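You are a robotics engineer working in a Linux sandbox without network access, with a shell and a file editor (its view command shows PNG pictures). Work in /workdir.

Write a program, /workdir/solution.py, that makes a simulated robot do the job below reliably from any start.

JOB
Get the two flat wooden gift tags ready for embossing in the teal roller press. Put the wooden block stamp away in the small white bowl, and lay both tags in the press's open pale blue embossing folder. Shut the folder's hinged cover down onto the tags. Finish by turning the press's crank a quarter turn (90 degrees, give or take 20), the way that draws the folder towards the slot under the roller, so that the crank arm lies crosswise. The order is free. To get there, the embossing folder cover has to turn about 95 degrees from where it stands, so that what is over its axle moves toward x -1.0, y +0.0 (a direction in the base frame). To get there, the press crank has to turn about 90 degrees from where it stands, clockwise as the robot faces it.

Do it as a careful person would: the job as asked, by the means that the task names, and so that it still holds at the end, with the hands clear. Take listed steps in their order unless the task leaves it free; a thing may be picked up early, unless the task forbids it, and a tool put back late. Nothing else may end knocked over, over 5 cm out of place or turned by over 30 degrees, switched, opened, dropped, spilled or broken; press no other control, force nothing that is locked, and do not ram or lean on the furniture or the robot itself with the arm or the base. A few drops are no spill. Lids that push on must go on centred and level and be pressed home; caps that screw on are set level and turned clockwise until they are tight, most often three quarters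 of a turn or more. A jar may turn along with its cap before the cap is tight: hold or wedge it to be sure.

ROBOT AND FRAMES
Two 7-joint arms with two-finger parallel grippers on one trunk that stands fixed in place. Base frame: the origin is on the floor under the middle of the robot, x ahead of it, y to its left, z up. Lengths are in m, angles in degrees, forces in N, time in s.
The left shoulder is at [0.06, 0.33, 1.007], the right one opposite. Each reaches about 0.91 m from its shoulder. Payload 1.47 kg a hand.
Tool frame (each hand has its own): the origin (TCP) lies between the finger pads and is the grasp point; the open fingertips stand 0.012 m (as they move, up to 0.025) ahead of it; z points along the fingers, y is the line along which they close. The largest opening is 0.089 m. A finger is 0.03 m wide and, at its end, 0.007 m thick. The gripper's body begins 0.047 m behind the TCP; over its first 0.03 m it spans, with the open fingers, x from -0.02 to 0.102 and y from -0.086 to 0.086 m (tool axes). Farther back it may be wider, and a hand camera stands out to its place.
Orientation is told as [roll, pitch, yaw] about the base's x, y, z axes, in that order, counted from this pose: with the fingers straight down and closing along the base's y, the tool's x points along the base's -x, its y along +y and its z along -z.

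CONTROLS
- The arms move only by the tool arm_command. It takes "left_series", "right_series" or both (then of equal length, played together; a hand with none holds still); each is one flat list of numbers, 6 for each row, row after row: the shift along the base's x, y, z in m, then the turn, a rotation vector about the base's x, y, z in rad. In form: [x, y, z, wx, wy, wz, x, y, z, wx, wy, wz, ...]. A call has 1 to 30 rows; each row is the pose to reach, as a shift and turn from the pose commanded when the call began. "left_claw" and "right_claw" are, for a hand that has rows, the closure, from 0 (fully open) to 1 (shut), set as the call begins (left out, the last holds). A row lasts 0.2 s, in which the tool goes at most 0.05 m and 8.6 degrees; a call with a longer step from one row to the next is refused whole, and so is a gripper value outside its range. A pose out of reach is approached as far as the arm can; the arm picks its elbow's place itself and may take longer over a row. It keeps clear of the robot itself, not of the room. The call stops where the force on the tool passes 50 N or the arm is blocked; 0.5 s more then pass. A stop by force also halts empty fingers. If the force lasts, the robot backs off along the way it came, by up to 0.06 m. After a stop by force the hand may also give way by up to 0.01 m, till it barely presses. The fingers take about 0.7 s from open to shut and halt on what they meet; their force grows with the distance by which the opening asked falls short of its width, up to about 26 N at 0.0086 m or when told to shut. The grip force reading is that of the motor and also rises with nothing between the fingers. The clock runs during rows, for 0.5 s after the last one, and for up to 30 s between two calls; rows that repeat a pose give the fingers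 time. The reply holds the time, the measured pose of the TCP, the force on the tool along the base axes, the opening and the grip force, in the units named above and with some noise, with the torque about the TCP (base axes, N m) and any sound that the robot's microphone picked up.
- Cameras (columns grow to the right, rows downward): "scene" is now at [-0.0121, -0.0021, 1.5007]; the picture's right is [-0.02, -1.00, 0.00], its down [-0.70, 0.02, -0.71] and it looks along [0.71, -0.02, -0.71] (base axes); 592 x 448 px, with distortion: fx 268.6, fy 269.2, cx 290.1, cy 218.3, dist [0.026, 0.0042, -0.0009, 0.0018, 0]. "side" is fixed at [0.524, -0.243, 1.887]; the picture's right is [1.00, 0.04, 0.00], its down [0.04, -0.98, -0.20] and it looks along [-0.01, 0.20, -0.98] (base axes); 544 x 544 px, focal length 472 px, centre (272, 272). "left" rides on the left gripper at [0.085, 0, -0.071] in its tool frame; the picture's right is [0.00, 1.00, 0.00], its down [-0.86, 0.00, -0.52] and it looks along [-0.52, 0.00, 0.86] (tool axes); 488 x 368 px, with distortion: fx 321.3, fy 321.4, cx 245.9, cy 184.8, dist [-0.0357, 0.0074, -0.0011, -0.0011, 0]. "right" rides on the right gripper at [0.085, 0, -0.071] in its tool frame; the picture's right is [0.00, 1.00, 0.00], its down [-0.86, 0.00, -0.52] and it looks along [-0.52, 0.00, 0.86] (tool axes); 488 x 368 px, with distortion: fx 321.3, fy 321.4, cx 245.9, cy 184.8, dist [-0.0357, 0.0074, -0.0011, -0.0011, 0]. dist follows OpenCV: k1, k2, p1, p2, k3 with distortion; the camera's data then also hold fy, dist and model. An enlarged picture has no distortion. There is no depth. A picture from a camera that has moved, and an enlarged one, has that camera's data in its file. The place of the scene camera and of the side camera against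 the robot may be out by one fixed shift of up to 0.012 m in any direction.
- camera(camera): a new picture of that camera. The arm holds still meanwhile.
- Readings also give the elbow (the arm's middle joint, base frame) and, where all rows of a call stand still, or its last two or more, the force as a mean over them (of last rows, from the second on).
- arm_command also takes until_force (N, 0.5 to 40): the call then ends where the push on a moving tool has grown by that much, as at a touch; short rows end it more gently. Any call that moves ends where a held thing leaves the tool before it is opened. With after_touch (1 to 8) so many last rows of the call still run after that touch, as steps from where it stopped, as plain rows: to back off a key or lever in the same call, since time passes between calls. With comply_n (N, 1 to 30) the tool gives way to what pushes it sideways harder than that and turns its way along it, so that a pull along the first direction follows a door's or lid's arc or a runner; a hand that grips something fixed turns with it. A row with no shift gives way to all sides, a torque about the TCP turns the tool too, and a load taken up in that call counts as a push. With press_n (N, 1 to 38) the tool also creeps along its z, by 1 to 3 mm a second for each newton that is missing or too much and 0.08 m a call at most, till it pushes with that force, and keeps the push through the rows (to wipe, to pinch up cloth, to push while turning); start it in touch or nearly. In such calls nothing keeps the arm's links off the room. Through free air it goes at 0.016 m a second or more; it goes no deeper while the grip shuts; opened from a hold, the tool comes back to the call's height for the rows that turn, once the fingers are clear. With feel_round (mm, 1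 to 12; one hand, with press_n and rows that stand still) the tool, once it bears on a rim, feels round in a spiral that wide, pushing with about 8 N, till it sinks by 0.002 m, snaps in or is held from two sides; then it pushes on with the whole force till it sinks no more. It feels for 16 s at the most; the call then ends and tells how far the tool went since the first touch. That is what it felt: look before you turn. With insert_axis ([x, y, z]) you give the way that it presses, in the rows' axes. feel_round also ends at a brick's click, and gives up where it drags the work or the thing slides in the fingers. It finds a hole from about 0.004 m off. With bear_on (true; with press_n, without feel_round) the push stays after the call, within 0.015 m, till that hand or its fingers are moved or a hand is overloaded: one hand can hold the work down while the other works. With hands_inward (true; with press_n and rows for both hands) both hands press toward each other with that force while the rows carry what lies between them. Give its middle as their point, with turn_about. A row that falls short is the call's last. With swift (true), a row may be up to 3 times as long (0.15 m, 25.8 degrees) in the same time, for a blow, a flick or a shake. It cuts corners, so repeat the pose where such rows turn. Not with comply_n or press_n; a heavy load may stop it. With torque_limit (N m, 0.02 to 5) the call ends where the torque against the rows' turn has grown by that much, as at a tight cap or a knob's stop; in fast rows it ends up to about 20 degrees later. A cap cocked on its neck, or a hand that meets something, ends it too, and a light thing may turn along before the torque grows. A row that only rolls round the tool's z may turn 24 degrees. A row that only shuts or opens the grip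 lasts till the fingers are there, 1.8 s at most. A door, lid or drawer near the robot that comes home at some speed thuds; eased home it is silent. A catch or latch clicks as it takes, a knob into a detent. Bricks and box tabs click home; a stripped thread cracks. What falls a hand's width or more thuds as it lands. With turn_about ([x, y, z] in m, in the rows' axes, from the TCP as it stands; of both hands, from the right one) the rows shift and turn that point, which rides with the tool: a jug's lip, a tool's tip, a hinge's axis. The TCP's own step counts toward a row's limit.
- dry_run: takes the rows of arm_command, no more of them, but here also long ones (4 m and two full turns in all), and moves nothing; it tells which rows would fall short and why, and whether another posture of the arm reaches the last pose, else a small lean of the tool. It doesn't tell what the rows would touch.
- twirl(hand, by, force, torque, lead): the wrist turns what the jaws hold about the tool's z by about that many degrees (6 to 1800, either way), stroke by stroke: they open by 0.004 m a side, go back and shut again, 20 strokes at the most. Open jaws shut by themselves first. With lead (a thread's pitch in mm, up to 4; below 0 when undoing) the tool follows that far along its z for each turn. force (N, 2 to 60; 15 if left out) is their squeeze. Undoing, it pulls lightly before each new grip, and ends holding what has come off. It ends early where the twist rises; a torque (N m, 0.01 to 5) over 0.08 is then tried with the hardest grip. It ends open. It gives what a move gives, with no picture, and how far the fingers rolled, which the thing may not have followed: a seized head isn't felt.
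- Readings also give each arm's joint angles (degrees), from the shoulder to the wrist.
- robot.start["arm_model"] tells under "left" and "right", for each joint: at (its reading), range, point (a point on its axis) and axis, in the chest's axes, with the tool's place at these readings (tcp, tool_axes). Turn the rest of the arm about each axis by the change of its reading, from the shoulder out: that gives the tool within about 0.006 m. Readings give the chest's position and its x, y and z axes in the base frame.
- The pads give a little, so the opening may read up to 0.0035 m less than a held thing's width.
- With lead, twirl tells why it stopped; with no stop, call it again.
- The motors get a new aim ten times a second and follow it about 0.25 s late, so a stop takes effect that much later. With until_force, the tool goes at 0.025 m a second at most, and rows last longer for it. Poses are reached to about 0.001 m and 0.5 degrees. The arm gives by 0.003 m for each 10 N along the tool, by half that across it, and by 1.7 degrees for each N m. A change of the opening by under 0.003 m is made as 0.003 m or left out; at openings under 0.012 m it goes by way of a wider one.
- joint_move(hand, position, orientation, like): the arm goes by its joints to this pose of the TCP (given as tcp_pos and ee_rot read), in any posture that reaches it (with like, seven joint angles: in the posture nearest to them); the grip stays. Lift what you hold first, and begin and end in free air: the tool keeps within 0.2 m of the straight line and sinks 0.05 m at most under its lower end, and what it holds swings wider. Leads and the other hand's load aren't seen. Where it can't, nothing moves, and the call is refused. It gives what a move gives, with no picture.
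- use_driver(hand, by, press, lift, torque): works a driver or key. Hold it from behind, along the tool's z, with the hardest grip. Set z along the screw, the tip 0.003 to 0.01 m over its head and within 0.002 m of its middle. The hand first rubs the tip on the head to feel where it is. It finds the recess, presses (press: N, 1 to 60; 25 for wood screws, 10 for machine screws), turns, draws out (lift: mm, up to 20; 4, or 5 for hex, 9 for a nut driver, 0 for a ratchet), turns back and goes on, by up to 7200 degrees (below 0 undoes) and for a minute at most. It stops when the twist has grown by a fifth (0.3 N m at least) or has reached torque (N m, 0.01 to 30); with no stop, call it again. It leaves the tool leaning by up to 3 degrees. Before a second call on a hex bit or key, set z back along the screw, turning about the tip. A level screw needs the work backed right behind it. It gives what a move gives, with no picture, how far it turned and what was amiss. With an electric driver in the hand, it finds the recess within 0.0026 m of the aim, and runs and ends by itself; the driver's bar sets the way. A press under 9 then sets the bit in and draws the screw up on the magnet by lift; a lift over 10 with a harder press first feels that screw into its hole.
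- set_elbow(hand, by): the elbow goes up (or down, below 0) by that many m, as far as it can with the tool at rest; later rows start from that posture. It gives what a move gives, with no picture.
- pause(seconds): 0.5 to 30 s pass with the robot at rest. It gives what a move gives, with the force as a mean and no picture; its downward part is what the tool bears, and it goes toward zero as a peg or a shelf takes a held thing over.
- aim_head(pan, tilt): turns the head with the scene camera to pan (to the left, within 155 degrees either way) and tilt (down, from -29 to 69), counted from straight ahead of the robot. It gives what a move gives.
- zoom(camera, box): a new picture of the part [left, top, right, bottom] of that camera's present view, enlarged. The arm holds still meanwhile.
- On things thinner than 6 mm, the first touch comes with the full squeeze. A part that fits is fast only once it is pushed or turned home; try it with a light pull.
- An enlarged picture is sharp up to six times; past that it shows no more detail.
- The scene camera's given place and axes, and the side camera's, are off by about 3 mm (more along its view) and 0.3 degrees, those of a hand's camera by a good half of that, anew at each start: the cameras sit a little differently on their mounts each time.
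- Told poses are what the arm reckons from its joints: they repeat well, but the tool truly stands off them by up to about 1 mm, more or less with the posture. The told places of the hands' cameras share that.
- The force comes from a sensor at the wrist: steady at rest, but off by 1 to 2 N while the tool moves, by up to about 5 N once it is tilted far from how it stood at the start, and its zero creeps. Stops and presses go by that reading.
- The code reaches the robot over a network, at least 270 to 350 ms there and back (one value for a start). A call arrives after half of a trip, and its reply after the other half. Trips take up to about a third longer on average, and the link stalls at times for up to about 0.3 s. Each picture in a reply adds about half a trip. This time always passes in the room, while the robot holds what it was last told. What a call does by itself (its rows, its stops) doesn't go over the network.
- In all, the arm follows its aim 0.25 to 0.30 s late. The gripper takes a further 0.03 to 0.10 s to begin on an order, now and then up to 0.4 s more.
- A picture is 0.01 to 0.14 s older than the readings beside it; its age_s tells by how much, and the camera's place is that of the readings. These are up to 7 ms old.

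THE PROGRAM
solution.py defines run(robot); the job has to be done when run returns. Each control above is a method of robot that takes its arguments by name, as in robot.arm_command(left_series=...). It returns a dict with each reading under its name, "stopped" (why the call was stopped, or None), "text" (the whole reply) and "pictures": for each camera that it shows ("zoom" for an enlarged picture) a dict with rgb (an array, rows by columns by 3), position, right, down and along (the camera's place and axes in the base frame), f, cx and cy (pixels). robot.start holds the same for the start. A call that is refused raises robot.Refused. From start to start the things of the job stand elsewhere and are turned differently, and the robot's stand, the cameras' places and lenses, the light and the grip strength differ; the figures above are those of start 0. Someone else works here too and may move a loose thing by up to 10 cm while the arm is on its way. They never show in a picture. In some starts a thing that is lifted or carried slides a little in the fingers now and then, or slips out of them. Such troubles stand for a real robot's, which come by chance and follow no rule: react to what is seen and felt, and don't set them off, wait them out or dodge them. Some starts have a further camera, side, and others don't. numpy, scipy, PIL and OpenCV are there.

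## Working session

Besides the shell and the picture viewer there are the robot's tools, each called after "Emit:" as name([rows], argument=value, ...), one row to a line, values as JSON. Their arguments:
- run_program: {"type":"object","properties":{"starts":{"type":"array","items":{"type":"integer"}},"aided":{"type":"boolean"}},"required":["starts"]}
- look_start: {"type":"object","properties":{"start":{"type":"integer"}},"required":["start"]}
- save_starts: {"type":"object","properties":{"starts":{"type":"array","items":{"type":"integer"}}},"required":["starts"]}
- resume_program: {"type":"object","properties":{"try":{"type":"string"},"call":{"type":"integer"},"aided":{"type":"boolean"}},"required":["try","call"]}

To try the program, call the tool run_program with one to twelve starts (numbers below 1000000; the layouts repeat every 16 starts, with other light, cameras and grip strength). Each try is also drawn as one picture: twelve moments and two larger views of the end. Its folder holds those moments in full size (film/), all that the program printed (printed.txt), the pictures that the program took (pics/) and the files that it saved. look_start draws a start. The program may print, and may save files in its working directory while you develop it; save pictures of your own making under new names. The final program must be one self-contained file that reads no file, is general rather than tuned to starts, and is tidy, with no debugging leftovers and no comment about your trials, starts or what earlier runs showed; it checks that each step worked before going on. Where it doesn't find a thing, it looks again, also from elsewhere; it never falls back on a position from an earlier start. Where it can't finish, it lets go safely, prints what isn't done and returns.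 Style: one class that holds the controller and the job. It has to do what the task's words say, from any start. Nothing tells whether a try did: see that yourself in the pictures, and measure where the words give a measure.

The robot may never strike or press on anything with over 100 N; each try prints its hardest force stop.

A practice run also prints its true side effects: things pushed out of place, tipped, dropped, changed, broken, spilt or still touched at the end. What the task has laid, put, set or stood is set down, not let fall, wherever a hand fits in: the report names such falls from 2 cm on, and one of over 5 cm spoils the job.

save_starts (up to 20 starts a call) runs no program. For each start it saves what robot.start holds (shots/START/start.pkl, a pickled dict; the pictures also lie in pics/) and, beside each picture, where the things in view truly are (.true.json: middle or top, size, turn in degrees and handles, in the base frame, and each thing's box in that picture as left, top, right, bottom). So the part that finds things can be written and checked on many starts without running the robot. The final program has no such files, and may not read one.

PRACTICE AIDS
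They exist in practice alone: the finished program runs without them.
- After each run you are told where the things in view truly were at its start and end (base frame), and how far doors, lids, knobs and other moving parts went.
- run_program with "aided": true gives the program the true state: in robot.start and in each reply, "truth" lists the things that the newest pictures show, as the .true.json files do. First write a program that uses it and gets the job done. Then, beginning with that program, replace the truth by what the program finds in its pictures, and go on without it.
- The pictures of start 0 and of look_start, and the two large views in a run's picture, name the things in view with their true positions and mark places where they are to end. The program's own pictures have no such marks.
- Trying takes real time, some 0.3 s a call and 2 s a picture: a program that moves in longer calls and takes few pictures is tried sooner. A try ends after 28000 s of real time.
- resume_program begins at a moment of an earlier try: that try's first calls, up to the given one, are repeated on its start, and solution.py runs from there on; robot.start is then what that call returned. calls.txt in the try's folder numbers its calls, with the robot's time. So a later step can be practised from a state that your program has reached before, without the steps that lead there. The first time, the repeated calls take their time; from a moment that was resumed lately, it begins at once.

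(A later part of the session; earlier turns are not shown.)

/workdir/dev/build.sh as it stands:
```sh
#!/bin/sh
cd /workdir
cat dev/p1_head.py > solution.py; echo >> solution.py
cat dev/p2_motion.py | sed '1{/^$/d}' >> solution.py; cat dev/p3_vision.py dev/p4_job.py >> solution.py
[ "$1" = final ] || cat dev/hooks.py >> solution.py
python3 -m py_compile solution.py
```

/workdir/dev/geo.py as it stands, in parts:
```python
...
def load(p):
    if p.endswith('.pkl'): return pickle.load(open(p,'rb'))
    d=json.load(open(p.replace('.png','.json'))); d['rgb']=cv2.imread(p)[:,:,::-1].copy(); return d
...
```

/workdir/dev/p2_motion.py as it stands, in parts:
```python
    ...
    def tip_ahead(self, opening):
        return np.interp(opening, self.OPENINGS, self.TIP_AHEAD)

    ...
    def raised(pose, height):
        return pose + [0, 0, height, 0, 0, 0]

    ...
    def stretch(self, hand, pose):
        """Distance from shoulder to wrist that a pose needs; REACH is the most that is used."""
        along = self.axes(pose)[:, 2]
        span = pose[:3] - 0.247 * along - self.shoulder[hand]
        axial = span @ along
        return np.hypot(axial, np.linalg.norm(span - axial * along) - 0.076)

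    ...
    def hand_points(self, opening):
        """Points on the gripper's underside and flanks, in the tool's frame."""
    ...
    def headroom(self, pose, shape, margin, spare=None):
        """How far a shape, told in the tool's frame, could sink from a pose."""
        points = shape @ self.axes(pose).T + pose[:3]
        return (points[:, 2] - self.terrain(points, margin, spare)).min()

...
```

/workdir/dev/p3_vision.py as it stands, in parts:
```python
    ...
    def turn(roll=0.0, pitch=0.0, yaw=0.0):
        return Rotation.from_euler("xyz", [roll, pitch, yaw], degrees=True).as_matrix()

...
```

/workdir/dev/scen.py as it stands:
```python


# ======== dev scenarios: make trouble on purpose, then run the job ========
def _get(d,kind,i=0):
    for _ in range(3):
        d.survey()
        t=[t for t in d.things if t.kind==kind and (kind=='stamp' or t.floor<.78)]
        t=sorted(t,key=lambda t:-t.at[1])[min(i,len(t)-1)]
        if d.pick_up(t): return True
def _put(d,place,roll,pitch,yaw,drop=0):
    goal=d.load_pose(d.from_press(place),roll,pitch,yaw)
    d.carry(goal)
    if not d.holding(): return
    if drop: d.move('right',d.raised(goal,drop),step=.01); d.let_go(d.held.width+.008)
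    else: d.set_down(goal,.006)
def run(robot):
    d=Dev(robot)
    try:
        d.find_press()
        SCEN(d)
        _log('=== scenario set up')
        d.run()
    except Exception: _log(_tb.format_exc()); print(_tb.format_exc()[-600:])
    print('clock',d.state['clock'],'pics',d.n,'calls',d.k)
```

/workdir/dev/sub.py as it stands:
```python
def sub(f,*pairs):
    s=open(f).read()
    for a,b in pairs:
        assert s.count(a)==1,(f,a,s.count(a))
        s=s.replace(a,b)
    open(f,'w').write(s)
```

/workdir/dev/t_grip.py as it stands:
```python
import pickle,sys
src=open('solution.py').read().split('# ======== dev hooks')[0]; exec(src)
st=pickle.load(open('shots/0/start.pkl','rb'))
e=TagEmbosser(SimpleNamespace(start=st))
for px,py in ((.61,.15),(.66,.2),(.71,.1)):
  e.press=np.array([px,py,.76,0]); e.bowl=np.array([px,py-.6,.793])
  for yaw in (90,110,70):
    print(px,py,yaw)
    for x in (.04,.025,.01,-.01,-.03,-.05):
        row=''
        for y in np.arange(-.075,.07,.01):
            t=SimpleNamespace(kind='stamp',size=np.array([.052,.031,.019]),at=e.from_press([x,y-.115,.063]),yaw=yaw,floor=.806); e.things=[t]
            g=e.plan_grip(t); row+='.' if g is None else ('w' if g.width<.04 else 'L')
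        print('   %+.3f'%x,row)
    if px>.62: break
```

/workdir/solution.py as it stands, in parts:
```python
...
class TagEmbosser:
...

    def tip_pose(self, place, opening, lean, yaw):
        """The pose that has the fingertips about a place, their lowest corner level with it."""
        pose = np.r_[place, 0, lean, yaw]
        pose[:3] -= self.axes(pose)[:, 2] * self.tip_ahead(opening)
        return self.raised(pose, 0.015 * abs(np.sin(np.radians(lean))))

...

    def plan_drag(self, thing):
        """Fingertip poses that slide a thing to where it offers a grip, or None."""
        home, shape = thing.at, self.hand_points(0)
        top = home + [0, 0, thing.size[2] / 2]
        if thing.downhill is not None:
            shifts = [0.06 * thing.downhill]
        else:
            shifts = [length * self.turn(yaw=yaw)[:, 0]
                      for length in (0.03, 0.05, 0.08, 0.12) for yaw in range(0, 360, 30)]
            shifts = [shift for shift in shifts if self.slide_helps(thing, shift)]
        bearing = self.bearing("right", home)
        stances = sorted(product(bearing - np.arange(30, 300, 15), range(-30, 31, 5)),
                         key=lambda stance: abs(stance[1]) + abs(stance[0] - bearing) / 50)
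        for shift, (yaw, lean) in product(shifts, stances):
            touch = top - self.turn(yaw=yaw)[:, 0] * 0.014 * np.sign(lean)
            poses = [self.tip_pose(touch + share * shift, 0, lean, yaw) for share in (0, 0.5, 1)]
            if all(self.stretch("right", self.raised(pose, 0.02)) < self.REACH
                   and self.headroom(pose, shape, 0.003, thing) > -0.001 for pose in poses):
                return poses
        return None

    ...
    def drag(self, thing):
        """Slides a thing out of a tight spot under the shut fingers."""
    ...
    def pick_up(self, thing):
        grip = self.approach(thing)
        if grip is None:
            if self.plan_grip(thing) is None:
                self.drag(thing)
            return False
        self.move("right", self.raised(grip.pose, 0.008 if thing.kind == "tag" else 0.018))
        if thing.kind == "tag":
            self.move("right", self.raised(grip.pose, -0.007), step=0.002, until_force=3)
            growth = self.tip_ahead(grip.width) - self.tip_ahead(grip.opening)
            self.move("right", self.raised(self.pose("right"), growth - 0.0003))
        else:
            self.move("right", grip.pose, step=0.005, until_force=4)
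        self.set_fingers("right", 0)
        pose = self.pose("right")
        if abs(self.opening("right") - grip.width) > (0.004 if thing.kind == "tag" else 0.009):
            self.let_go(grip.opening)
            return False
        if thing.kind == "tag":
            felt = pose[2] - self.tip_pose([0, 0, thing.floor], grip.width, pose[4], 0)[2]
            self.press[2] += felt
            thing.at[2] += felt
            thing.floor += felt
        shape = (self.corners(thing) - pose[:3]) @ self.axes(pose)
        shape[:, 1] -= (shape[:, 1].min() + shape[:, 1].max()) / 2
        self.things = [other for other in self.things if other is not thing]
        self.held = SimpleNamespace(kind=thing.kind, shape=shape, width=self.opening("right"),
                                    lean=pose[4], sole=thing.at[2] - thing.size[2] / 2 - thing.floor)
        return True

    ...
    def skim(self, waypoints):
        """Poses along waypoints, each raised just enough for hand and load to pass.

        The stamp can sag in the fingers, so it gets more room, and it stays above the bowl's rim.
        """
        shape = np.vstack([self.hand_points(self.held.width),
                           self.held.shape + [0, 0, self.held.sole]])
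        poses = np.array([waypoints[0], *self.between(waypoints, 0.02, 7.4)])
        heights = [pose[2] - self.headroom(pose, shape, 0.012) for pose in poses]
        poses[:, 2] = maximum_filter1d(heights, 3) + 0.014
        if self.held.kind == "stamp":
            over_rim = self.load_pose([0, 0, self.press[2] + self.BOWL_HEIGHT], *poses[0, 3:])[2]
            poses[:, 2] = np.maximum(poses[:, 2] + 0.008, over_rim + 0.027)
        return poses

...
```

```bash
cd /workdir; sed -i 's/floor=.806)/floor=.806,downhill=None)/' dev/t_grip.py; time python3 dev/t_grip.py; grep -h 'wood' runs/00[678]*/log.txt | grep -o 'wood\[[^]]*\] y[^ ]*' | uniq | head -40; python3 - <<'E'
import json,glob
for s in range(16):
    T=json.load(open(glob.glob(f'/workdir/shots/{s}/pics/*scene.true.json')[0]))
    T=T if isinstance(T,list) else T.get('things',T)
    d={t['name']:t for t in T}
    st=[t for t in T if 'stamp' in t['name']]; f=[t for t in T if t['name']=='embossing folder']
    print(s,[ (t.get('centre'),t.get('yaw')) for t in st],[t.get('centre') or t.get('top') for t in f])
E
```

```text
0.61 0.15 90
   +0.040 LLLLLLLLLLL....
   +0.025 LLLLLLLLLLL....
   +0.010 LLLLLLLLLLL....
   -0.010 wwwwwwwwwwwwwww
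   -0.030 wwwwwwwwwwwwwww
   -0.050 wwwwwwwwwwwwwww
0.61 0.15 110
   +0.040 LLLL...........
   +0.025 LLL............
   +0.010 wwwwwwww.......
   -0.010 wwwwwwwwwwwwwww
   -0.030 wwwwwwwwwwwwwww
   -0.050 wwwwwwwwwwwwwww
0.61 0.15 70
   +0.040 LLLLLLLLL......
   +0.025 LLLLLLLLLLL....
   +0.010 wLLLLLLLLLLwwww
   -0.010 wwwwwwwwwwwwwww
   -0.030 wwwwwwwwwwwwwww
   -0.050 wwwwwwwwwwwwww.
0.66 0.2 90
   +0.040 LLLLLLLLLLL....
   +0.025 LLLLLLLLLLL....
   +0.010 LLLLLLLLLLL....
   -0.010 wwwwwwwwwwwwwww
   -0.030 wwwwwwwwwwwwwww
   -0.050 wwwwwwwwwwwwwww
0.71 0.1 90
   +0.040 LLLLLLLLLLL....
   +0.025 LLLLLLLLLLL....
   +0.010 wLLLLLLLLLL....
   -0.010 wwwwwwwwwwwwwww
   -0.030 wwwwwwwwwwwwwww
   -0.050 wwwwwwwwwwwwwww
wood[0.598, 0.035, 0.819] y-90.0
wood[0.63, -0.473, 0.82] y-89.0
wood[0.634, -0.443, 0.778] y-89.0
wood[0.648, 0.085, 0.819] y-90.0
wood[0.551, -0.394, 0.816] y-90.0
wood[0.553, -0.37, 0.779] y-91.0
wood[0.598, 0.035, 0.819] y-90.0
wood[0.621, -0.009, 0.819] y-96.0
wood[0.658, -0.46, 0.82] y-131.0
wood[0.641, -0.446, 0.812] y-131.0
wood[0.6, 0.098, 0.836] y-106.0
wood[0.698, -0.015, 0.819] y-90.0
wood[0.636, -0.523, 0.808] y-91.0
wood[0.638, -0.494, 0.778] y-91.0
wood[0.648, -0.015, 0.819] y-90.0
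wood[0.602, -0.481, 0.816] y-90.0
wood[0.603, -0.456, 0.777] y-90.0
wood[0.598, 0.035, 0.819] y-90.0
wood[0.637, -0.405, 0.82] y-90.0
wood[0.641, -0.376, 0.777] y-90.0
wood[0.698, -0.015, 0.819] y-90.0
wood[0.676, -0.393, 0.809] y-90.0
wood[0.701, -0.456, 0.809] y-90.0
wood[0.703, -0.42, 0.777] y-90.0
wood[0.648, -0.015, 0.819] y-90.0
wood[0.595, -0.522, 0.813] y-90.0
wood[0.597, -0.487, 0.777] y-90.0
0 [([0.598, 0.035, 0.819], -90.0)] [[0.608, 0.035, 0.806]]
1 [([0.698, -0.015, 0.819], -90.0)] [[0.708, -0.015, 0.806]]
2 [([0.698, -0.015, 0.819], -90.0)] [[0.708, -0.015, 0.806]]
3 [([0.648, 0.085, 0.819], -90.0)] [[0.658, 0.085, 0.806]]
4 [([0.648, -0.015, 0.819], -90.0)] [[0.658, -0.015, 0.806]]
5 [([0.648, 0.035, 0.819], -90.0)] [[0.658, 0.035, 0.806]]
6 [([0.648, 0.035, 0.819], -90.0)] [[0.658, 0.035, 0.806]]
7 [([0.648, -0.015, 0.819], -90.0)] [[0.658, -0.015, 0.806]]
8 [([0.648, -0.015, 0.819], -90.0)] [[0.658, -0.015, 0.806]]
9 [([0.648, 0.035, 0.819], -90.0)] [[0.658, 0.035, 0.806]]
10 [([0.598, -0.015, 0.819], -90.0)] [[0.608, -0.015, 0.806]]
11 [([0.648, -0.015, 0.819], -90.0)] [[0.658, -0.015, 0.806]]
12 [([0.598, 0.035, 0.819], -90.0)] [[0.608, 0.035, 0.806]]
13 [([0.648, 0.035, 0.819], -90.0)] [[0.658, 0.035, 0.806]]
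14 [([0.598, 0.085, 0.819], -90.0)] [[0.608, 0.085, 0.806]]
15 [([0.598, 0.035, 0.819], -90.0)] [[0.608, 0.035, 0.806]]
real	0m9.700s
user	0m9.746s
sys	0m0.080s
```

```bash
cd /workdir; python3 - <<'E'
import sys; sys.path.insert(0,'dev')
from sub import sub
s=open('dev/p4_job.py').read()
a=s.index('    def tip_pose('); b=s.index('    def plan_drag(')
s=s[:a]+'''    def tip_pose(self, place, opening, roll, lean, yaw):
        """The pose that has the fingertips about a place, their lowest corner level with it."""
        pose = np.r_[place, roll, lean, yaw].astype(float)
        axes = self.axes(pose)
        pose[:3] -= axes[:, 2] * self.tip_ahead(opening)
        return self.raised(pose, np.abs(axes[2, :2]) @ [0.015, opening / 2 + 0.007])

    def grip_options(self, thing):
        """Ways to pinch a thing, plainest first. Only the stamp is tall enough for a rolled hand."""
        is_tag = thing.kind == "tag"
        bearing, now = self.bearing("right", thing.at), self.pose("right")[5]
        options = []
        for quarter, roll, lean, slide, (gap, margin) in product(
                (0, 2) if is_tag else range(4),
                (0,) if is_tag else (0, -12, 12, -20, 20, -28, 28),
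                range(-12, 13, 4) if is_tag else range(-24, 25, 4),
                (0, -0.012, 0.012, -0.022, 0.022) if is_tag else (0, -0.008, 0.008),
                ((0.016, 0.006), (0.012, 0.004), (0.008, 0.002))):
            yaw = (thing.yaw + 90 * quarter - bearing + 22) % 360 + bearing - 382
            width = thing.size[1 - quarter % 2]
            cost = (abs(roll) * 0.2 + abs(lean) * (0.25 if is_tag else 0.08) + abs(slide) * 90
                    - margin * 500 + width * 100 + (abs(yaw - now) + abs(yaw + 30)) / 150)
            if yaw > max(bearing - 320, -285) and (roll == 0 or (width < 0.04 and gap > 0.01)):
                options.append((cost, (roll, lean, yaw), slide, width, width + gap, margin))
        return [option[1:] for option in sorted(options)]

    def plan_grip(self, thing):
        """The plainest grip that is in reach and clear of everything else, or None."""
        if thing.downhill is not None:
            return None
        top = thing.at[2] + thing.size[2] / 2
        for angles, slide, width, opening, margin in self.grip_options(thing):
            level = max(top - 0.015 - 0.0005 * abs(angles[0]), thing.floor + 0.002)
            place = np.r_[thing.at[:2], thing.floor if thing.kind == "tag" else level]
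            pose = self.tip_pose(place + self.turn(yaw=angles[2])[:, 0] * slide, opening, *angles)
            if (max(self.stretch("right", self.raised(pose, h)) for h in (0, 0.03)) < self.REACH
                    and self.headroom(pose, self.hand_points(opening), margin, thing) > -0.0005):
                return SimpleNamespace(pose=pose, opening=opening, width=width)
        return None

'''+s[b:]
open('dev/p4_job.py','w').write(s)
sub('dev/p4_job.py',
('self.tip_pose(touch + share * shift, 0, lean, yaw)','self.tip_pose(touch + share * shift, 0, 0, lean, yaw)'),
('grip.width, pose[4], 0)[2]','grip.width, 0, pose[4], 0)[2]'),
('''            if self.plan_grip(thing) is None:
                self.drag(thing)''','''            if thing.kind == "tag" and self.plan_grip(thing) is None:
                self.drag(thing)'''),
('''        heights = [pose[2] - self.headroom(pose, shape, 0.012) for pose in poses]
''','''        heights = [pose[2] - self.headroom(pose, shape, min(0.001 + 0.003 * index, 0.012))
                   for index, pose in enumerate(poses)]
'''))
E
sed -i "s/row+='.' if g is None else ('w' if g.width<.04 else 'L')/row+='.' if g is None else ('L' if g.width>.04 else 'w123'[int(abs(g.pose[3])+.5)\/\/8])/" dev/t_grip.py; dev/build.sh; time python3 dev/t_grip.py
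```

```text
0.61 0.15 90
   +0.040 LLLLLLLLLLL....
   +0.025 LLLLLLLLLLL3333
   +0.010 LLLLLLLLLLL1111
   -0.010 wwwwwwwwwwwwwww
   -0.030 wwwwwwwwwwwwwww
   -0.050 wwwwwwwwwwwwwww
0.61 0.15 110
   +0.040 LLLL...........
   +0.025 LLL222222222223
   +0.010 111111111111111
   -0.010 wwwwwwwwwwwwwww
   -0.030 wwwwwwwwwwwwwww
   -0.050 wwwwwwwwwwwwwww
0.61 0.15 70
   +0.040 LLLLLLLLL......
   +0.025 LLLLLLLLLLL2222
   +0.010 wLLLLLLLLLL1111
   -0.010 wwwwwwwwwwwwwww
   -0.030 wwwwwwwwwwwwwww
   -0.050 wwwwwwwwwwwwww3
0.66 0.2 90
   +0.040 LLLLLLLLLLL....
   +0.025 LLLLLLLLLLL3333
   +0.010 LLLLLLLLLLL1221
   -0.010 wwwwwwwwwwwwwww
   -0.030 wwwwwwwwwwwwwww
   -0.050 wwwwwwwwwwwwwww
0.71 0.1 90
   +0.040 LLLLLLLLLLL....
   +0.025 LLLLLLLLLLL3333
   +0.010 w11LLLLLLLL1111
   -0.010 wwwwwwwwwwwwwww
   -0.030 wwwwwwwwwwwwwww
   -0.050 wwwwwwwwwwwwwww
real	0m18.878s
user	0m18.453s
sys	0m0.133s
```

```bash
cd /workdir; cat > dev/scen1.py <<'E'
def SCEN(d):
    px=round(d.press[0],2)
    if px==.61:
        _get(d,'tag',0); _put(d,[-.01,-.217,.046],0,0,-90)
        _get(d,'stamp'); _put(d,[.02,-.07,.046],24,0,-90)
    if px==.66:
        _get(d,'tag',0); _put(d,[-.01,-.238,.0],0,0,-90); 
        _get(d,'stamp'); _put(d,[.022,-.16,.046],24,0,-90)
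    if px==.71:
        _get(d,'stamp'); _put(d,[-.10,-.245,0],-58,0,-90)
E
dev/build.sh; cat dev/scen.py dev/scen1.py >> solution.py
```

```text
(no output)
```

Emit:
run_program(starts=[12,8,2], aided=true)

```text
start 12: the program ran to its end; ended at 746 s after 400 calls; force stops 0; side effects: none; picture: runs/011_start12/film.png
truly, at the start (base frame, m): wood block stamp middle [0.598, 0.035, 0.819], turned -90.0 degrees; bead dish middle [0.64, -0.376, 0.776], turned 120.0 degrees; plywood gift tag middle [0.643, -0.155, 0.761], turned -140.0 degrees; embossing folder top [0.608, 0.035, 0.806], turned -90.0 degrees; plywood gift tag middle [0.483, -0.207, 0.761], turned 95.0 degrees; embossing folder cover middle [0.68, 0.035, 0.876], turned to 95.0 degrees (shut 0.0, open 99.0); press crank middle [0.484, 0.15, 0.863], turned to 0.0 degrees (shut 0.0, open 360.0)
truly, at the end (base frame, m): wood block stamp middle [0.642, -0.378, 0.777], turned -88.0 degrees; bead dish middle [0.64, -0.376, 0.776], turned 121.0 degrees; plywood gift tag middle [0.603, -0.092, 0.779], turned -91.0 degrees; embossing folder top [0.608, 0.035, 0.806], turned -90.0 degrees; plywood gift tag middle [0.578, -0.161, 0.761], turned 171.0 degrees; embossing folder cover middle [0.681, 0.035, 0.876], turned to 95.7 degrees (shut 0.0, open 99.0); press crank middle [0.484, 0.15, 0.863], turned to 0.0 degrees (shut 0.0, open 360.0); press bed middle [0.61, 0.035, 0.8], slid to 0.0 (shut 0.0, open 0.23); cream card middle [0.79, -0.095, 0.76], its own corners [[0.718, -0.15, 0.76], [0.866, -0.145, 0.76], [0.862, -0.04, 0.76], [0.714, -0.045, 0.76]], 100% lying open; press roller middle [0.61, 0.15, 0.831], turned to 0.0 degrees (shut 0.0, open 360.0);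 embossing press middle [0.61, 0.15, 0.819], turned -90.0 degrees; crinkled foil piece middle [0.833, -0.386, 0.762], its own corners [[0.773, -0.331, 0.76], [0.8, -0.443, 0.764], [0.894, -0.439, 0.764], [0.866, -0.315, 0.761]], 100% lying open; white backing paper middle [0.845, -0.392, 0.763], its own corners [[0.784, -0.33, 0.761], [0.83, -0.422, 0.778], [0.905, -0.457, 0.767], [0.872, -0.31, 0.761]], 95% lying open; grid paper sheet middle [0.85, -0.398, 0.76], its own corners [[0.71, -0.182, 0.76], [0.71, -0.614, 0.76], [0.99, -0.614, 0.76], [0.99, -0.182, 0.76]], 100% lying open; silicone mat middle [0.817, -0.434, 0.761], its own corners [[0.724, -0.384, 0.761], [0.767, -0.527, 0.761], [0.91, -0.483, 0.761], [0.866, -0.34, 0.761]], 100% lying open; eraser middle [0.935, -0.08, 0.766], turned -75.0 degrees
truly, parts that move: embossing folder cover turns from 0 (shut) to 99 (open) degrees: 95 at the start, 95 to 95.7 on the way, 95.7 at the end; press crank turns from 0 (shut) to 360 (open) degrees: 0 at the start, 0 to 0 on the way, 0 at the end; press roller turns from 0 (shut) to 360 (open) degrees: 0 at the start, 0 to 0 on the way, 0 at the end; press bed slides from 0 (shut) to 230 (open) mm: 0 at the start, 0 to 0 on the way, 0 at the end; punch plunger slides from 0 (shut) to 16 (open) mm: -0 at the start, -0 to -0 on the way, -0 at the end; punch lever turns from -9 (shut) to 2 (open) degrees: -9 at the start, -9 to -9 on the way, -9 at the end
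Stopped, as the stamp and the tags could not all be found and placed. Not done: put the stamp in the bowl and the tags in the folder; shut the cover; turn the crank
clock 745.5 pics 152 calls 400

start 8: the program ran to its end; ended at 722 s after 377 calls; force stops 0; side effects: none; picture: runs/011_start8/film.png
truly, at the start (base frame, m): wood block stamp middle [0.648, -0.015, 0.819], turned -90.0 degrees; bead dish middle [0.597, -0.489, 0.776], turned -95.0 degrees; plywood gift tag middle [0.63, -0.221, 0.761], turned -83.0 degrees; embossing folder top [0.658, -0.015, 0.806], turned -90.0 degrees; plywood gift tag middle [0.546, -0.208, 0.761], turned -129.0 degrees; embossing folder cover middle [0.73, -0.015, 0.876], turned to 95.0 degrees (shut 0.0, open 99.0); press crank middle [0.534, 0.1, 0.863], turned to 0.0 degrees (shut 0.0, open 360.0)
truly, at the end (base frame, m): wood block stamp middle [0.595, -0.491, 0.777], turned -122.0 degrees; bead dish middle [0.596, -0.489, 0.776], turned -94.0 degrees; plywood gift tag middle [0.634, -0.203, 0.761], turned -17.0 degrees; embossing folder top [0.658, -0.015, 0.806], turned -90.0 degrees; plywood gift tag middle [0.638, -0.357, 0.761], turned -32.0 degrees; embossing folder cover middle [0.73, -0.015, 0.876], turned to 95.3 degrees (shut 0.0, open 99.0); press crank middle [0.534, 0.1, 0.863], turned to -0.0 degrees (shut 0.0, open 360.0); press bed middle [0.66, -0.015, 0.8], slid to -0.0 (shut 0.0, open 0.23); cream card middle [0.84, -0.145, 0.76], its own corners [[0.768, -0.2, 0.76], [0.916, -0.195, 0.76], [0.912, -0.09, 0.76], [0.764, -0.095, 0.76]], 100% lying open; press roller middle [0.66, 0.1, 0.831], turned to -0.0 degrees (shut 0.0, open 360.0); embossing press middle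 [0.66, 0.1, 0.819], turned -90.0 degrees; crinkled foil piece middle [0.883, -0.436, 0.762], its own corners [[0.823, -0.381, 0.76], [0.85, -0.493, 0.764], [0.944, -0.489, 0.764], [0.916, -0.365, 0.761]], 100% lying open; white backing paper middle [0.895, -0.442, 0.763], its own corners [[0.834, -0.38, 0.761], [0.879, -0.472, 0.778], [0.955, -0.507, 0.767], [0.922, -0.36, 0.761]], 95% lying open; eraser middle [0.985, -0.13, 0.766], turned -75.0 degrees; grid paper sheet middle [0.9, -0.448, 0.76], its own corners [[0.76, -0.232, 0.76], [0.76, -0.664, 0.76], [1.04, -0.664, 0.76], [1.04, -0.232, 0.76]], 100% lying open; silicone mat middle [0.867, -0.484, 0.761], its own corners [[0.774, -0.434, 0.761], [0.817, -0.577, 0.761], [0.96, -0.533, 0.761], [0.916, -0.39, 0.761]], 100% lying open
truly, parts that move: embossing folder cover turns from 0 (shut) to 99 (open) degrees: 95 at the start, 95 to 95.3 on the way, 95.3 at the end; press crank turns from 0 (shut) to 360 (open) degrees: 0 at the start, 0 to 0 on the way, -0 at the end; press roller turns from 0 (shut) to 360 (open) degrees: 0 at the start, 0 to 0 on the way, -0 at the end; press bed slides from 0 (shut) to 230 (open) mm: 0 at the start, 0 to 0 on the way, -0 at the end; punch plunger slides from 0 (shut) to 16 (open) mm: -0 at the start, -0 to -0 on the way, -0 at the end; punch lever turns from -9 (shut) to 2 (open) degrees: -9 at the start, -9 to -9 on the way, -9 at the end
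Stopped, as the stamp and the tags could not all be found and placed. Not done: put the stamp in the bowl and the tags in the folder; shut the cover; turn the crank
clock 722.2 pics 99 calls 377

start 2: the program ran to its end; ended at 347 s after 182 calls; force stops 0; side effects: thanks stamp was dropped, not set down; picture: runs/011_start2/film.png
truly, at the start (base frame, m): wood block stamp middle [0.698, -0.015, 0.819], turned -90.0 degrees; bead dish middle [0.678, -0.361, 0.776], turned -6.0 degrees; plywood gift tag middle [0.754, -0.22, 0.761], turned 98.0 degrees; embossing folder top [0.708, -0.015, 0.806], turned -90.0 degrees; plywood gift tag middle [0.677, -0.177, 0.761], turned -110.0 degrees; embossing folder cover middle [0.78, -0.015, 0.876], turned to 95.0 degrees (shut 0.0, open 99.0); press crank middle [0.584, 0.1, 0.863], turned to 0.0 degrees (shut 0.0, open 360.0)
truly, at the end (base frame, m): wood block stamp middle [0.681, -0.094, 0.819], turned -62.0 degrees; bead dish middle [0.678, -0.361, 0.776], turned -6.0 degrees; plywood gift tag middle [0.754, -0.22, 0.761], turned 98.0 degrees; embossing folder top [0.708, -0.015, 0.806], turned -90.0 degrees; plywood gift tag middle [0.677, -0.177, 0.761], turned -110.0 degrees; embossing folder cover middle [0.78, -0.015, 0.876], turned to 95.1 degrees (shut 0.0, open 99.0); press crank middle [0.584, 0.1, 0.863], turned to 0.1 degrees (shut 0.0, open 360.0); press bed middle [0.71, -0.015, 0.8], slid to 0.0 (shut 0.0, open 0.23); press roller middle [0.71, 0.1, 0.831], turned to 0.0 degrees (shut 0.0, open 360.0); embossing press middle [0.71, 0.1, 0.819], turned -90.0 degrees; cream card middle [0.89, -0.145, 0.76], its own corners [[0.818, -0.2, 0.76], [0.966, -0.195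, 0.76], [0.962, -0.09, 0.76], [0.814, -0.095, 0.76]], 100% lying open; eraser middle [1.035, -0.13, 0.766], turned -75.0 degrees; punch plunger middle [0.859, 0.32, 0.8], slid to -0.0 (shut 0.0, open 0.016)
truly, parts that move: embossing folder cover turns from 0 (shut) to 99 (open) degrees: 95 at the start, 95 to 95.1 on the way, 95.1 at the end; press crank turns from 0 (shut) to 360 (open) degrees: 0 at the start, 0 to 0.1 on the way, 0.1 at the end; press roller turns from 0 (shut) to 360 (open) degrees: 0 at the start, 0 to 0 on the way, 0 at the end; press bed slides from 0 (shut) to 230 (open) mm: 0 at the start, 0 to 0 on the way, 0 at the end; punch plunger slides from 0 (shut) to 16 (open) mm: -0 at the start, -0 to -0 on the way, -0 at the end; punch lever turns from -9 (shut) to 2 (open) degrees: -9 at the start, -9 to -9 on the way, -9 at the end
Stopped, as the stamp and the tags could not all be found and placed. Not done: put the stamp in the bowl and the tags in the folder; shut the cover; turn the crank
clock 346.6 pics 78 calls 182
```

```bash
cd /workdir; cat > dev/lg.sh <<'E'
#!/bin/sh
# dev/lg.sh RUN FROM TO : compact log without moves
grep -v '^    #' $1/log.txt | grep -v '^check_press\|^see_bowl\|^put_aside\|^free_slot\| left wood' | sed 's/bead\[[^]]*\] y[^ ]* t0//; s/cover=.*//; s/ cpu0\..//' | cut -c1-${W:-220} | sed -n "$2,$3p"
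E
chmod +x dev/lg.sh; python3 dev/brief.py runs/011*; dev/lg.sh runs/011_start2 1 32
```

```text
011_start12 S4:s.00t.00t.00 pickT S8:s.00t.00t.00 pickS S22:s.00t.99t.72 fa24=None pickSFAIL S27:s.00t.99t.00 pickS S40:t.00s.00t.72 pickT !#128row 2 (row 2: joint 1 at its end (1 is at the shoulder); short by 0.014 m and 0.0 degrees) carryFAIL S52:s.00t.96t.79 fa53=None drag pickTFAIL S63:s.00t.96t.72 pickTFAIL S69:s.00t.94t.92 fa70=None drag pickTFAIL S80:s.00t.96t.71 pickTFAIL S86:s.00t.92t.94 fa87=None drag pickTFAIL S97:s.00t.96t.69 pickTFAIL S103:s.00t.93t.96 fa104=None drag pickTFAIL S114:s.00t.94t.71 pickTFAIL S126:s.00t.96t.71 pickTFAIL S138:s.00t.97t.74 pickTFAIL S150:s.00t.94t.71 pickTFAIL
011_start2 S4:t.00s.00t.00 pickS !#19ar as the arm can: row 16 (row 16: the arm is stretched; short by 0.005 m and 7.0 degrees) carryFAIL !#20 far as the arm can: row 1 (row 1: the arm is stretched; short by 0.004 m and 5.0 degrees) !#21 far as the arm can: row 2 (row 2: the arm is stretched; short by 0.005 m and 2.0 degrees) !#22 far as the arm can: row 1 (row 1: the arm is stretched; short by 0.005 m and 5.0 degrees) set_downFAIL !#301, -15.9, -20.0] F [0.1, 0.1, 0.1] op 0.0889 J [53, 33, -28, 77, 3, 62, -130]  heard: thud S11:t.00s.00t.00 fa13=None pickSFAIL S16:t.00s.00t.00 fa18=None pickSFAIL S21:t.00s.00t.00 fa23=None pickSFAIL S26:t.00s.00t.00 fa28=None pickSFAIL S31:t.00s.00t.00 fa33=None pickSFAIL S36:t.00s.00t.00 fa38=None pickSFAIL S41:t.00s.00t.00 fa43=None pickSFAIL S46:t.00s.00t.00 fa48=None pickSFAIL S51:t.00s.00t.00 fa53=None pickSFAIL S56:t.00s.00t.00 fa58=None pickSFAIL S61:t.00s.00t.00 fa63=None pickSFAIL S66:t.00s.00t.00 fa68=None pickSFAIL S71:t.00s.00t.00 fa73=None pickSFAIL S76:t.00s.00t.00 fa78=None pickSFAIL
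011_start8 S5:s.00t.00t.00 fa6=0.0064 pickT SLIP@#22 carryFAIL S10:s.00t.00t.00 fa11=0.0057 pickS S18:s.00t.00t.00 pickS S24:t.00t.00s.00 fa25=0.0082 pickS S31:t.00t.00s.00 fa32=0.0063 pickT !#113row 7 (row 7: joint 1 at its end (1 is at the shoulder); short by 0.005 m and 0.0 degrees) carryFAIL S37:t.00t.00s.97 fa38=0.0054 pickT !#138w 21 (row 21: joint 1 at its end (1 is at the shoulder); short by 0.006 m and 0.0 degrees) carryFAIL S43:t.00t.00s.00 pickT !#163w 13 (row 13: joint 1 at its end (1 is at the shoulder); short by 0.007 m and 0.0 degrees) carryFAIL S49:t.00t.00s.00 pickT !#188w 13 (row 13: joint 1 at its end (1 is at the shoulder); short by 0.007 m and 0.0 degrees) carryFAIL S55:t.00t.00s.00 pickT SLIP@#213 carryFAIL S61:t.00t.00s.00 pickT SLIP@#232 carryFAIL S67:t.00t.00s.00 pickT !#251w 18 (row 18: joint 1 at its end (1 is at the shoulder); short by 0.007 m and 0.0 degrees) carryFAIL S73:t.00t.00s.00 pickT !#276w 13 (row 13: joint 1 at its end (1 is at the shoulder); short by 0.008 m and 0.0 degrees) carryFAIL S79:t.00t.00s.00 pickT !#301w 13 (row 13: joint 1 at its end (1 is at the shoulder); short by 0.008 m and 0.0 degrees) carryFAIL S85:t.00t.00s.00 pickTFAIL S91:t.00t.00s.00 pickT !#345w 13 (row 13: joint 1 at its end (1 is at the shoulder); short by 0.008 m and 0.0 degrees) carryFAIL S97:t.00t.00s.00 pickT !#370w 13 (row 13: joint 1 at its end (1 is at the shoulder); short by 0.008 m and 0.0 degrees) carryFAIL
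measure_press [] -> True press=[0.7125, 0.1003, 0.7603, 0.146] watch_bias=[-0.0009, -0.0006, 0.0, -0.195]
  #7 pic 3 right wood[0.698, -0.015, 0.819] y-90.0 t0  plyw[0.754, -0.22, 0.761] y98.0 t0 plyw[0.677, -0.177, 0.761] y-110.0 t0 
  #9 pic 4 right wood[0.698, -0.015, 0.819] y-90.0 t0  plyw[0.754, -0.22, 0.761] y98.0 t0 plyw[0.677, -0.177, 0.761] y-110.0 t0 
survey [] -> True bowl=[0.6756, -0.3607, 0.7933] things=[<tag [ 0.6756 -0.1785  0.7618] y250 q1.00 h0.003>, <stamp [ 0.694  -0.016   0.8233] y90 q1.00 h0.019>, <tag [ 0.7525 -0.2215  0.7618] y98 q1.00 h0.003>] cpu2.1
  #12 pic 5 right wood[0.698, -0.015, 0.819] y-90.0 t0  plyw[0.754, -0.22, 0.761] y98.0 t0 plyw[0.677, -0.177, 0.761] y-110.0 t0 
find_again [<stamp [ 0.6975 -0.014   0.8233] y90 q1.00 h0.019>] -> 0.0041
  #14 pic 6 right wood[0.698, -0.015, 0.819] y-90.0 t0  plyw[0.754, -0.22, 0.761] y98.0 t0 plyw[0.677, -0.177, 0.761] y-110.0 t0 
find_again [<stamp [ 0.6977 -0.0145  0.8233] y90 q1.00 h0.019>] -> 0.0005
approach [<stamp [ 0.6977 -0.0145  0.8233] y90 q1.00 h0.019>] -> {'pose': '[0.6977, -0.0178, 0.8432, 0.0, 8.0, -90.3018]', 'opening': '0.0470', 'width': '0.0310'}
pick_up [<stamp [ 0.6977 -0.0145  0.8233] y90 q1.00 h0.019>] -> True held=<held c[0.0005 0.     0.0196] w0.0318>
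carry [[0.6297, -0.1454, 0.7982, -58.0, 0.0, -90.0]] -> False
set_down [[0.6297, -0.1454, 0.7982, -58.0, 0.0, -90.0], 0.0060] -> False
=== scenario set up
measure_press [] -> True press=[0.7124, 0.1004, 0.7603, 0.1656] watch_bias=[-0.0009, -0.0008, 0.0, -0.1976]
  #31 pic 10 right wood[0.681, -0.094, 0.819] y-62.0 t0  plyw[0.754, -0.22, 0.761] y98.0 t0 plyw[0.677, -0.177, 0.761] y-110.0 t0 
  #33 pic 11 right wood[0.681, -0.094, 0.819] y-62.0 t0  plyw[0.754, -0.22, 0.761] y98.0 t0 plyw[0.677, -0.177, 0.761] y-110.0 t0 
survey [] -> True bowl=[0.6766, -0.3609, 0.7933] things=[<tag [ 0.6757 -0.1785  0.7618] y250 q1.00 h0.003>, <stamp [ 0.6789 -0.0971  0.8233] y118 q1.00 h0.019>, <tag [ 0.7528 -0.2215  0.7618] y98 q1.00 h0.003>] cpu2.1
  #36 pic 12 right wood[0.681, -0.094, 0.819] y-62.0 t0  plyw[0.754, -0.22, 0.761] y98.0 t0 plyw[0.677, -0.177, 0.761] y-110.0 t0 
find_again [<stamp [ 0.6797 -0.0929  0.8233] y118 q0.79 h0.019>] -> 0.0043
  #38 pic 13 right wood[0.681, -0.094, 0.819] y-62.0 t0  plyw[0.754, -0.22, 0.761] y98.0 t0 plyw[0.677, -0.177, 0.761] y-110.0 t0 
find_again [<stamp [ 0.6797 -0.0929  0.8233] y118 q0.79 h0.019>] -> None
approach [<stamp [ 0.6797 -0.0929  0.8233] y118 q0.79 h0.019>] -> None cpu1.8
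pick_up [<stamp [ 0.6797 -0.0929  0.8233] y118 q0.79 h0.019>] -> False held=<held c[0.0005 0.     0.0196] w0.0318> cpu1.8
  #42 pic 15 right wood[0.681, -0.094, 0.819] y-62.0 t0  plyw[0.754, -0.22, 0.761] y98.0 t0 plyw[0.677, -0.177, 0.761] y-110.0 t0 
  #44 pic 16 right wood[0.681, -0.094, 0.819] y-62.0 t0  plyw[0.754, -0.22, 0.761] y98.0 t0 plyw[0.677, -0.177, 0.761] y-110.0 t0 
survey [] -> True bowl=[0.676, -0.361, 0.7933] things=[<tag [ 0.6755 -0.1784  0.7618] y250 q1.00 h0.003>, <stamp [ 0.6788 -0.0969  0.8233] y118 q1.00 h0.019>, <tag [ 0.7525 -0.2214  0.7618] y98 q1.00 h0.003>] cpu2.1
  #47 pic 17 right wood[0.681, -0.094, 0.819] y-62.0 t0  plyw[0.754, -0.22, 0.761] y98.0 t0 plyw[0.677, -0.177, 0.761] y-110.0 t0 
find_again [<stamp [ 0.6798 -0.0927  0.8233] y118 q0.79 h0.019>] -> 0.0044
  #49 pic 18 right wood[0.681, -0.094, 0.819] y-62.0 t0  plyw[0.754, -0.22, 0.761] y98.0 t0 plyw[0.677, -0.177, 0.761] y-110.0 t0 
find_again [<stamp [ 0.6798 -0.0927  0.8233] y118 q0.79 h0.019>] -> None cpu1.0
approach [<stamp [ 0.6798 -0.0927  0.8233] y118 q0.79 h0.019>] -> None cpu1.9
pick_up [<stamp [ 0.6798 -0.0927  0.8233] y118 q0.79 h0.019>] -> False held=None cpu1.9
```

```bash
cd /workdir; grep '^    #' runs/011_start8/log.txt | grep ' r n' | awk 'NR>=50 && NR<=100' | sed 's/F \[[^]]*\] //' | cut -c1-150; python3 - <<'E'
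import pickle
st=pickle.load(open('/workdir/shots/0/start.pkl','rb'))
print(st['arm_model']['right'])
E
```

```text
    #77 160.5 r n7 [0.6302, -0.4442, 1.0042] [-0.1, 15.0, -55.3] op 0.0889 J [127, -57, -98, 60, -43, 105, -113] 
    #79 165.5 r n13 [0.6926, -0.3535, 0.8747] [0.1, -0.1, -121.9] op 0.0889 J [138, -56, -115, 77, -50, 77, -34] 
    #80 167.5 r n3 [0.6924, -0.3537, 0.875] [0.1, -0.1, -121.9] op 0.0479 J [138, -56, -115, 77, -50, 77, -34] 
    #82 169.9 r n4 [0.6967, -0.3478, 0.8244] [-0.1, 0.2, -122.5] op 0.0479 J [140, -59, -119, 79, -52, 71, -33] 
    #84 171.7 r n1 [0.6978, -0.3465, 0.8132] [-0.1, 0.2, -122.5] op 0.0479 J [140, -60, -119, 79, -52, 70, -32] 
    #85 173.4 r n4 [0.6975, -0.3477, 0.7934] [0.0, -0.3, -122.0] op 0.0479 J [140, -62, -120, 79, -54, 69, -32] 
    #86 175.1 r n3 [0.6978, -0.3479, 0.794] [0.1, -0.3, -122.0] op 0.0318 J [140, -61, -120, 79, -54, 69, -32] 
    #87 178.2 r n10 [0.6974, -0.348, 0.8542] [0.1, -0.2, -122.0] op 0.0318 J [140, -57, -117, 77, -51, 75, -34] 
    #88 181.5 r n12 [0.5801, -0.5141, 0.8533] [-0.2, -0.3, -122.0] op 0.0318 J [105, -48, -109, 102, -49, 67, -46] 
    #90 183.4 r n2 [0.5967, -0.4893, 0.8529] [0.2, -0.3, -122.2] op 0.0318 J [109, -48, -110, 101, -50, 67, -43] 
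    #91 188.4 r n22 [0.597, -0.4867, 0.8013] [0.2, -0.2, -122.0] op 0.0318 J [111, -52, -114, 102, -54, 62, -40] STOP
    #92 190.1 r n3 [0.5957, -0.4875, 0.8009] [0.2, -0.2, -122.1] op 0.0441 J [111, -52, -114, 103, -54, 62, -40] 
    #93 191.9 r n4 [0.5965, -0.488, 0.8312] [-0.1, -0.4, -122.1] op 0.0441 J [110, -50, -112, 101, -52, 66, -42] 
    #95 196.8 r n16 [0.6308, -0.0238, 0.9832] [0.0, -0.1, -18.0] op 0.0441 J [174, -58, -102, 57, -57, 96, -111] 
    #96 198.8 r n3 [0.6305, -0.024, 0.983] [0.0, 0.0, -18.0] op 0.0886 J [174, -58, -102, 57, -57, 96, -111] 
    #98 202.7 r n8 [0.6141, -0.25, 1.0048] [0.2, 15.0, -35.3] op 0.0886 J [140, -56, -94, 70, -42, 102, -111] 
    #100 206.8 r n7 [0.6298, -0.4448, 1.0058] [0.0, 14.9, -55.4] op 0.0886 J [127, -57, -97, 60, -44, 105, -112] 
    #102 212.0 r n14 [0.5361, -0.2036, 0.8575] [-0.1, 0.0, -129.7] op 0.0886 J [128, -36, -105, 118, -42, 58, -6] 
    #103 213.7 r n3 [0.5358, -0.2034, 0.8573] [-0.2, 0.2, -129.6] op 0.0724 J [128, -36, -105, 118, -42, 58, -6] 
    #105 216.3 r n4 [0.54, -0.1989, 0.7921] [-0.1, -0.3, -129.5] op 0.0724 J [136, -42, -115, 118, -50, 53, -1] 
    #107 218.0 r n1 [0.54, -0.1995, 0.7863] [0.2, 0.4, -129.6] op 0.0724 J [136, -42, -116, 118, -51, 51, 0] 
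    #108 220.1 r n8 [0.5399, -0.1991, 0.7781] [-0.2, 0.1, -129.5] op 0.0724 J [137, -44, -117, 118, -51, 51, 0] STOP
    #109 221.3 r n1 [0.5401, -0.1996, 0.7815] [-0.2, 0.1, -129.6] op 0.0724 J [136, -43, -116, 118, -51, 51, 0] 
    #110 223.0 r n3 [0.5398, -0.1994, 0.7821] [0.1, 0.2, -129.6] op 0.056 J [136, -43, -116, 118, -51, 51, 0] 
    #111 224.8 r n3 [0.5391, -0.1997, 0.7956] [0.0, 0.2, -129.6] op 0.056 J [135, -42, -114, 118, -50, 52, -1] 
    #112 230.2 r n22 [0.5945, -0.1124, 0.8418] [-0.1, 0.2, -3.2] op 0.056 J [148, -61, -103, 95, -61, 76, -119] 
    #113 232.8 r n7 [0.6499, 0.0019, 0.8471] [0.2, -0.5, 0.1] op 0.056 J [175, -80, -90, 60, -81, 93, -123]  right hand out of reach, approached as fa
    #114 234.2 r n1 [0.6497, 0.0021, 0.8427] [0.2, -0.4, -0.1] op 0.056 J [175, -80, -91, 60, -81, 93, -123] 
    #115 239.5 r n22 [0.6346, -0.3542, 0.7961] [0.1, 0.1, -31.7] op 0.056 J [121, -82, -90, 96, -82, 88, -110] 
    #116 240.7 r n1 [0.6354, -0.3545, 0.7963] [-0.1, 0.5, -32.3] op 0.056 J [122, -82, -91, 95, -82, 88, -110] 
    #117 243.0 r n8 [0.6347, -0.355, 0.7822] [0.0, 0.4, -32.3] op 0.056 J [121, -83, -92, 96, -83, 87, -110] STOP
    #118 244.7 r n3 [0.6347, -0.3551, 0.7823] [0.0, 0.4, -32.3] op 0.0679 J [121, -83, -92, 96, -83, 87, -110] 
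    #119 246.5 r n4 [0.6347, -0.3549, 0.8127] [0.0, 0.4, -32.3] op 0.0679 J [121, -81, -90, 95, -80, 89, -110] 
    #121 250.6 r n12 [0.631, -0.0244, 0.983] [-0.1, -0.3, -18.0] op 0.0679 J [174, -66, -88, 57, -71, 103, -108] 
    #122 252.3 r n3 [0.6307, -0.0241, 0.983] [0.0, -0.3, -17.9] op 0.0889 J [174, -66, -88, 57, -71, 103, -108] 
    #124 256.0 r n8 [0.6138, -0.2504, 1.0061] [0.0, 15.1, -35.6] op 0.0889 J [141, -68, -78, 68, -58, 112, -104] 
    #126 259.9 r n7 [0.6306, -0.444, 1.0052] [0.1, 15.0, -55.0] op 0.0889 J [128, -69, -79, 58, -61, 114, -107] 
    #128 264.1 r n9 [0.6271, -0.2234, 0.8584] [-0.1, -0.2, -83.2] op 0.0889 J [135, -74, -89, 93, -74, 89, -47] 
    #129 265.8 r n3 [0.6272, -0.2238, 0.8585] [0.0, -0.2, -83.2] op 0.0721 J [135, -74, -89, 93, -74, 89, -47] 
    #131 268.1 r n4 [0.627, -0.219, 0.7934] [-0.1, 0.2, -83.2] op 0.0721 J [135, -78, -95, 95, -78, 83, -46] 
    #133 269.8 r n1 [0.6285, -0.219, 0.7861] [-0.1, 0.3, -83.2] op 0.0721 J [135, -78, -95, 95, -79, 83, -46] 
    #134 272.2 r n8 [0.628, -0.2188, 0.7784] [-0.2, -0.2, -83.2] op 0.0721 J [136, -78, -96, 95, -79, 82, -46] STOP
    #135 273.3 r n1 [0.6278, -0.2191, 0.7814] [-0.2, -0.2, -83.2] op 0.0721 J [136, -78, -96, 95, -79, 82, -46] 
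    #136 275.0 r n3 [0.6275, -0.2186, 0.7822] [-0.1, -0.2, -83.2] op 0.0563 J [136, -78, -96, 95, -79, 82, -46] 
    #137 276.8 r n3 [0.6277, -0.2188, 0.7956] [0.0, -0.2, -83.2] op 0.0563 J [136, -77, -95, 95, -78, 83, -46] 
    #138 281.9 r n21 [0.65, 0.0004, 0.8472] [-0.1, -0.2, -0.1] op 0.0563 J [175, -79, -92, 60, -79, 93, -124]  right hand out of reach, approached as 
    #139 283.3 r n1 [0.6502, 0.0004, 0.8417] [-0.2, -0.2, -0.1] op 0.0563 J [175, -79, -92, 60, -79, 92, -124] 
    #140 287.0 r n14 [0.6315, -0.2028, 0.7963] [0.3, -0.1, -17.1] op 0.056 J [138, -80, -92, 93, -81, 86, -111] 
    #141 288.2 r n1 [0.633, -0.2019, 0.7961] [-0.3, -0.2, -17.1] op 0.056 J [138, -80, -93, 93, -81, 86, -111] 
    #142 290.6 r n8 [0.6323, -0.203, 0.7822] [0.2, -0.1, -17.1] op 0.056 J [138, -81, -94, 93, -81, 85, -111] STOP
    #143 292.7 r n3 [0.6323, -0.203, 0.7823] [0.2, -0.1, -17.1] op 0.0693 J [138, -81, -94, 93, -81, 85, -111] 
{'at': [59.36, -20.75, -20.27, 100.91, -7.18, 98.49, -140.77], 'range': [[-175.0, 175.0], [-116.0, 118.0], [-175.0, 175.0], [-3.0, 181.0], [-175.0, 175.0], [-95.0, 178.0], [-175.0, 175.0]], 'point': [[0.06, -0.33, 0.0], [0.06, -0.33, 0.0], [0.0071, -0.4193, 0.274], [0.0462, -0.389, 0.2914], [0.3057, -0.1895, 0.4187], [0.3057, -0.1895, 0.4187], [0.3647, -0.1414, 0.3218]], 'axis': [[0.0, 0.0, 1.0], [-0.8604, 0.5097, 0.0], [-0.1806, -0.3049, 0.9351], [-0.642, 0.7568, 0.1227], [0.7658, 0.6254, 0.1494], [-0.6324, 0.7746, -0.0009], [0.002, 0.0005, -1.0]], 'slides': [False, False, False, False, False, False, False], 'tcp': [0.365, -0.1413, 0.172], 'tool_axes': [[-1.0, -0.0001, -0.002], [-0.0001, 1.0, 0.0005], [0.002, 0.0005, -1.0]]}
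```

```bash
cd /workdir; cat dev/maps.py; cat dev/mont.py; python3 dev/maps.py runs/011_start2/v12.pkl runs/011_start2/v13.pkl runs/011_start12/v39.pkl runs/011_start12/v53.pkl
```

```text
import sys,pickle,numpy as np,cv2
src=open('dev/p1_head.py').read()+open('dev/p3_vision.py').read()
exec(src)
rows=[]
for f in sys.argv[1:]:
    d=pickle.load(open(f,'rb'))
    e=TagEmbosser(); e.colour_cast=dict(d['st']['colour_cast'])
    v=e.make_view(d['camera'],d)
    m=np.stack([np.clip(v.wood,0,1),np.clip(v.teal,0,1),1-v.seen],-1)*255
    rows.append(np.vstack([d['rgb'],m.astype(np.uint8)]))
n=4
while len(rows)%n: rows.append(rows[0]*0)
im=np.vstack([np.hstack(rows[i:i+n]) for i in range(0,len(rows),n)])
cv2.imwrite('pics/v.png',im[...,::-1])
import sys,cv2,numpy as np,pickle
def mont(files,out='pics/v.png',cols=4,w=488,h=368):
    ims=[]
    for f in files:
        im=pickle.load(open(f,'rb'))['rgb'][:,:,::-1].copy() if f.endswith('pkl') else cv2.imread(f)
        im=cv2.resize(im,(w,h),interpolation=cv2.INTER_AREA if im.shape[1]>w else cv2.INTER_CUBIC); cv2.putText(im,'/'.join(f.split('/')[1:2]+f.split('/')[-1:])[-32:-4],(3,14),0,0.45,(0,0,255),1); ims.append(im)
    while len(ims)%cols: ims.append(np.zeros_like(ims[0]))
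    cv2.imwrite(out,np.vstack([np.hstack(ims[i:i+cols]) for i in range(0,len(ims),cols)]))
if __name__=='__main__':
    a=sys.argv[1:]; cols=int(a[0]); w=int(a[1]); mont(a[2:],cols=cols,w=w,h=w*368//488)
```

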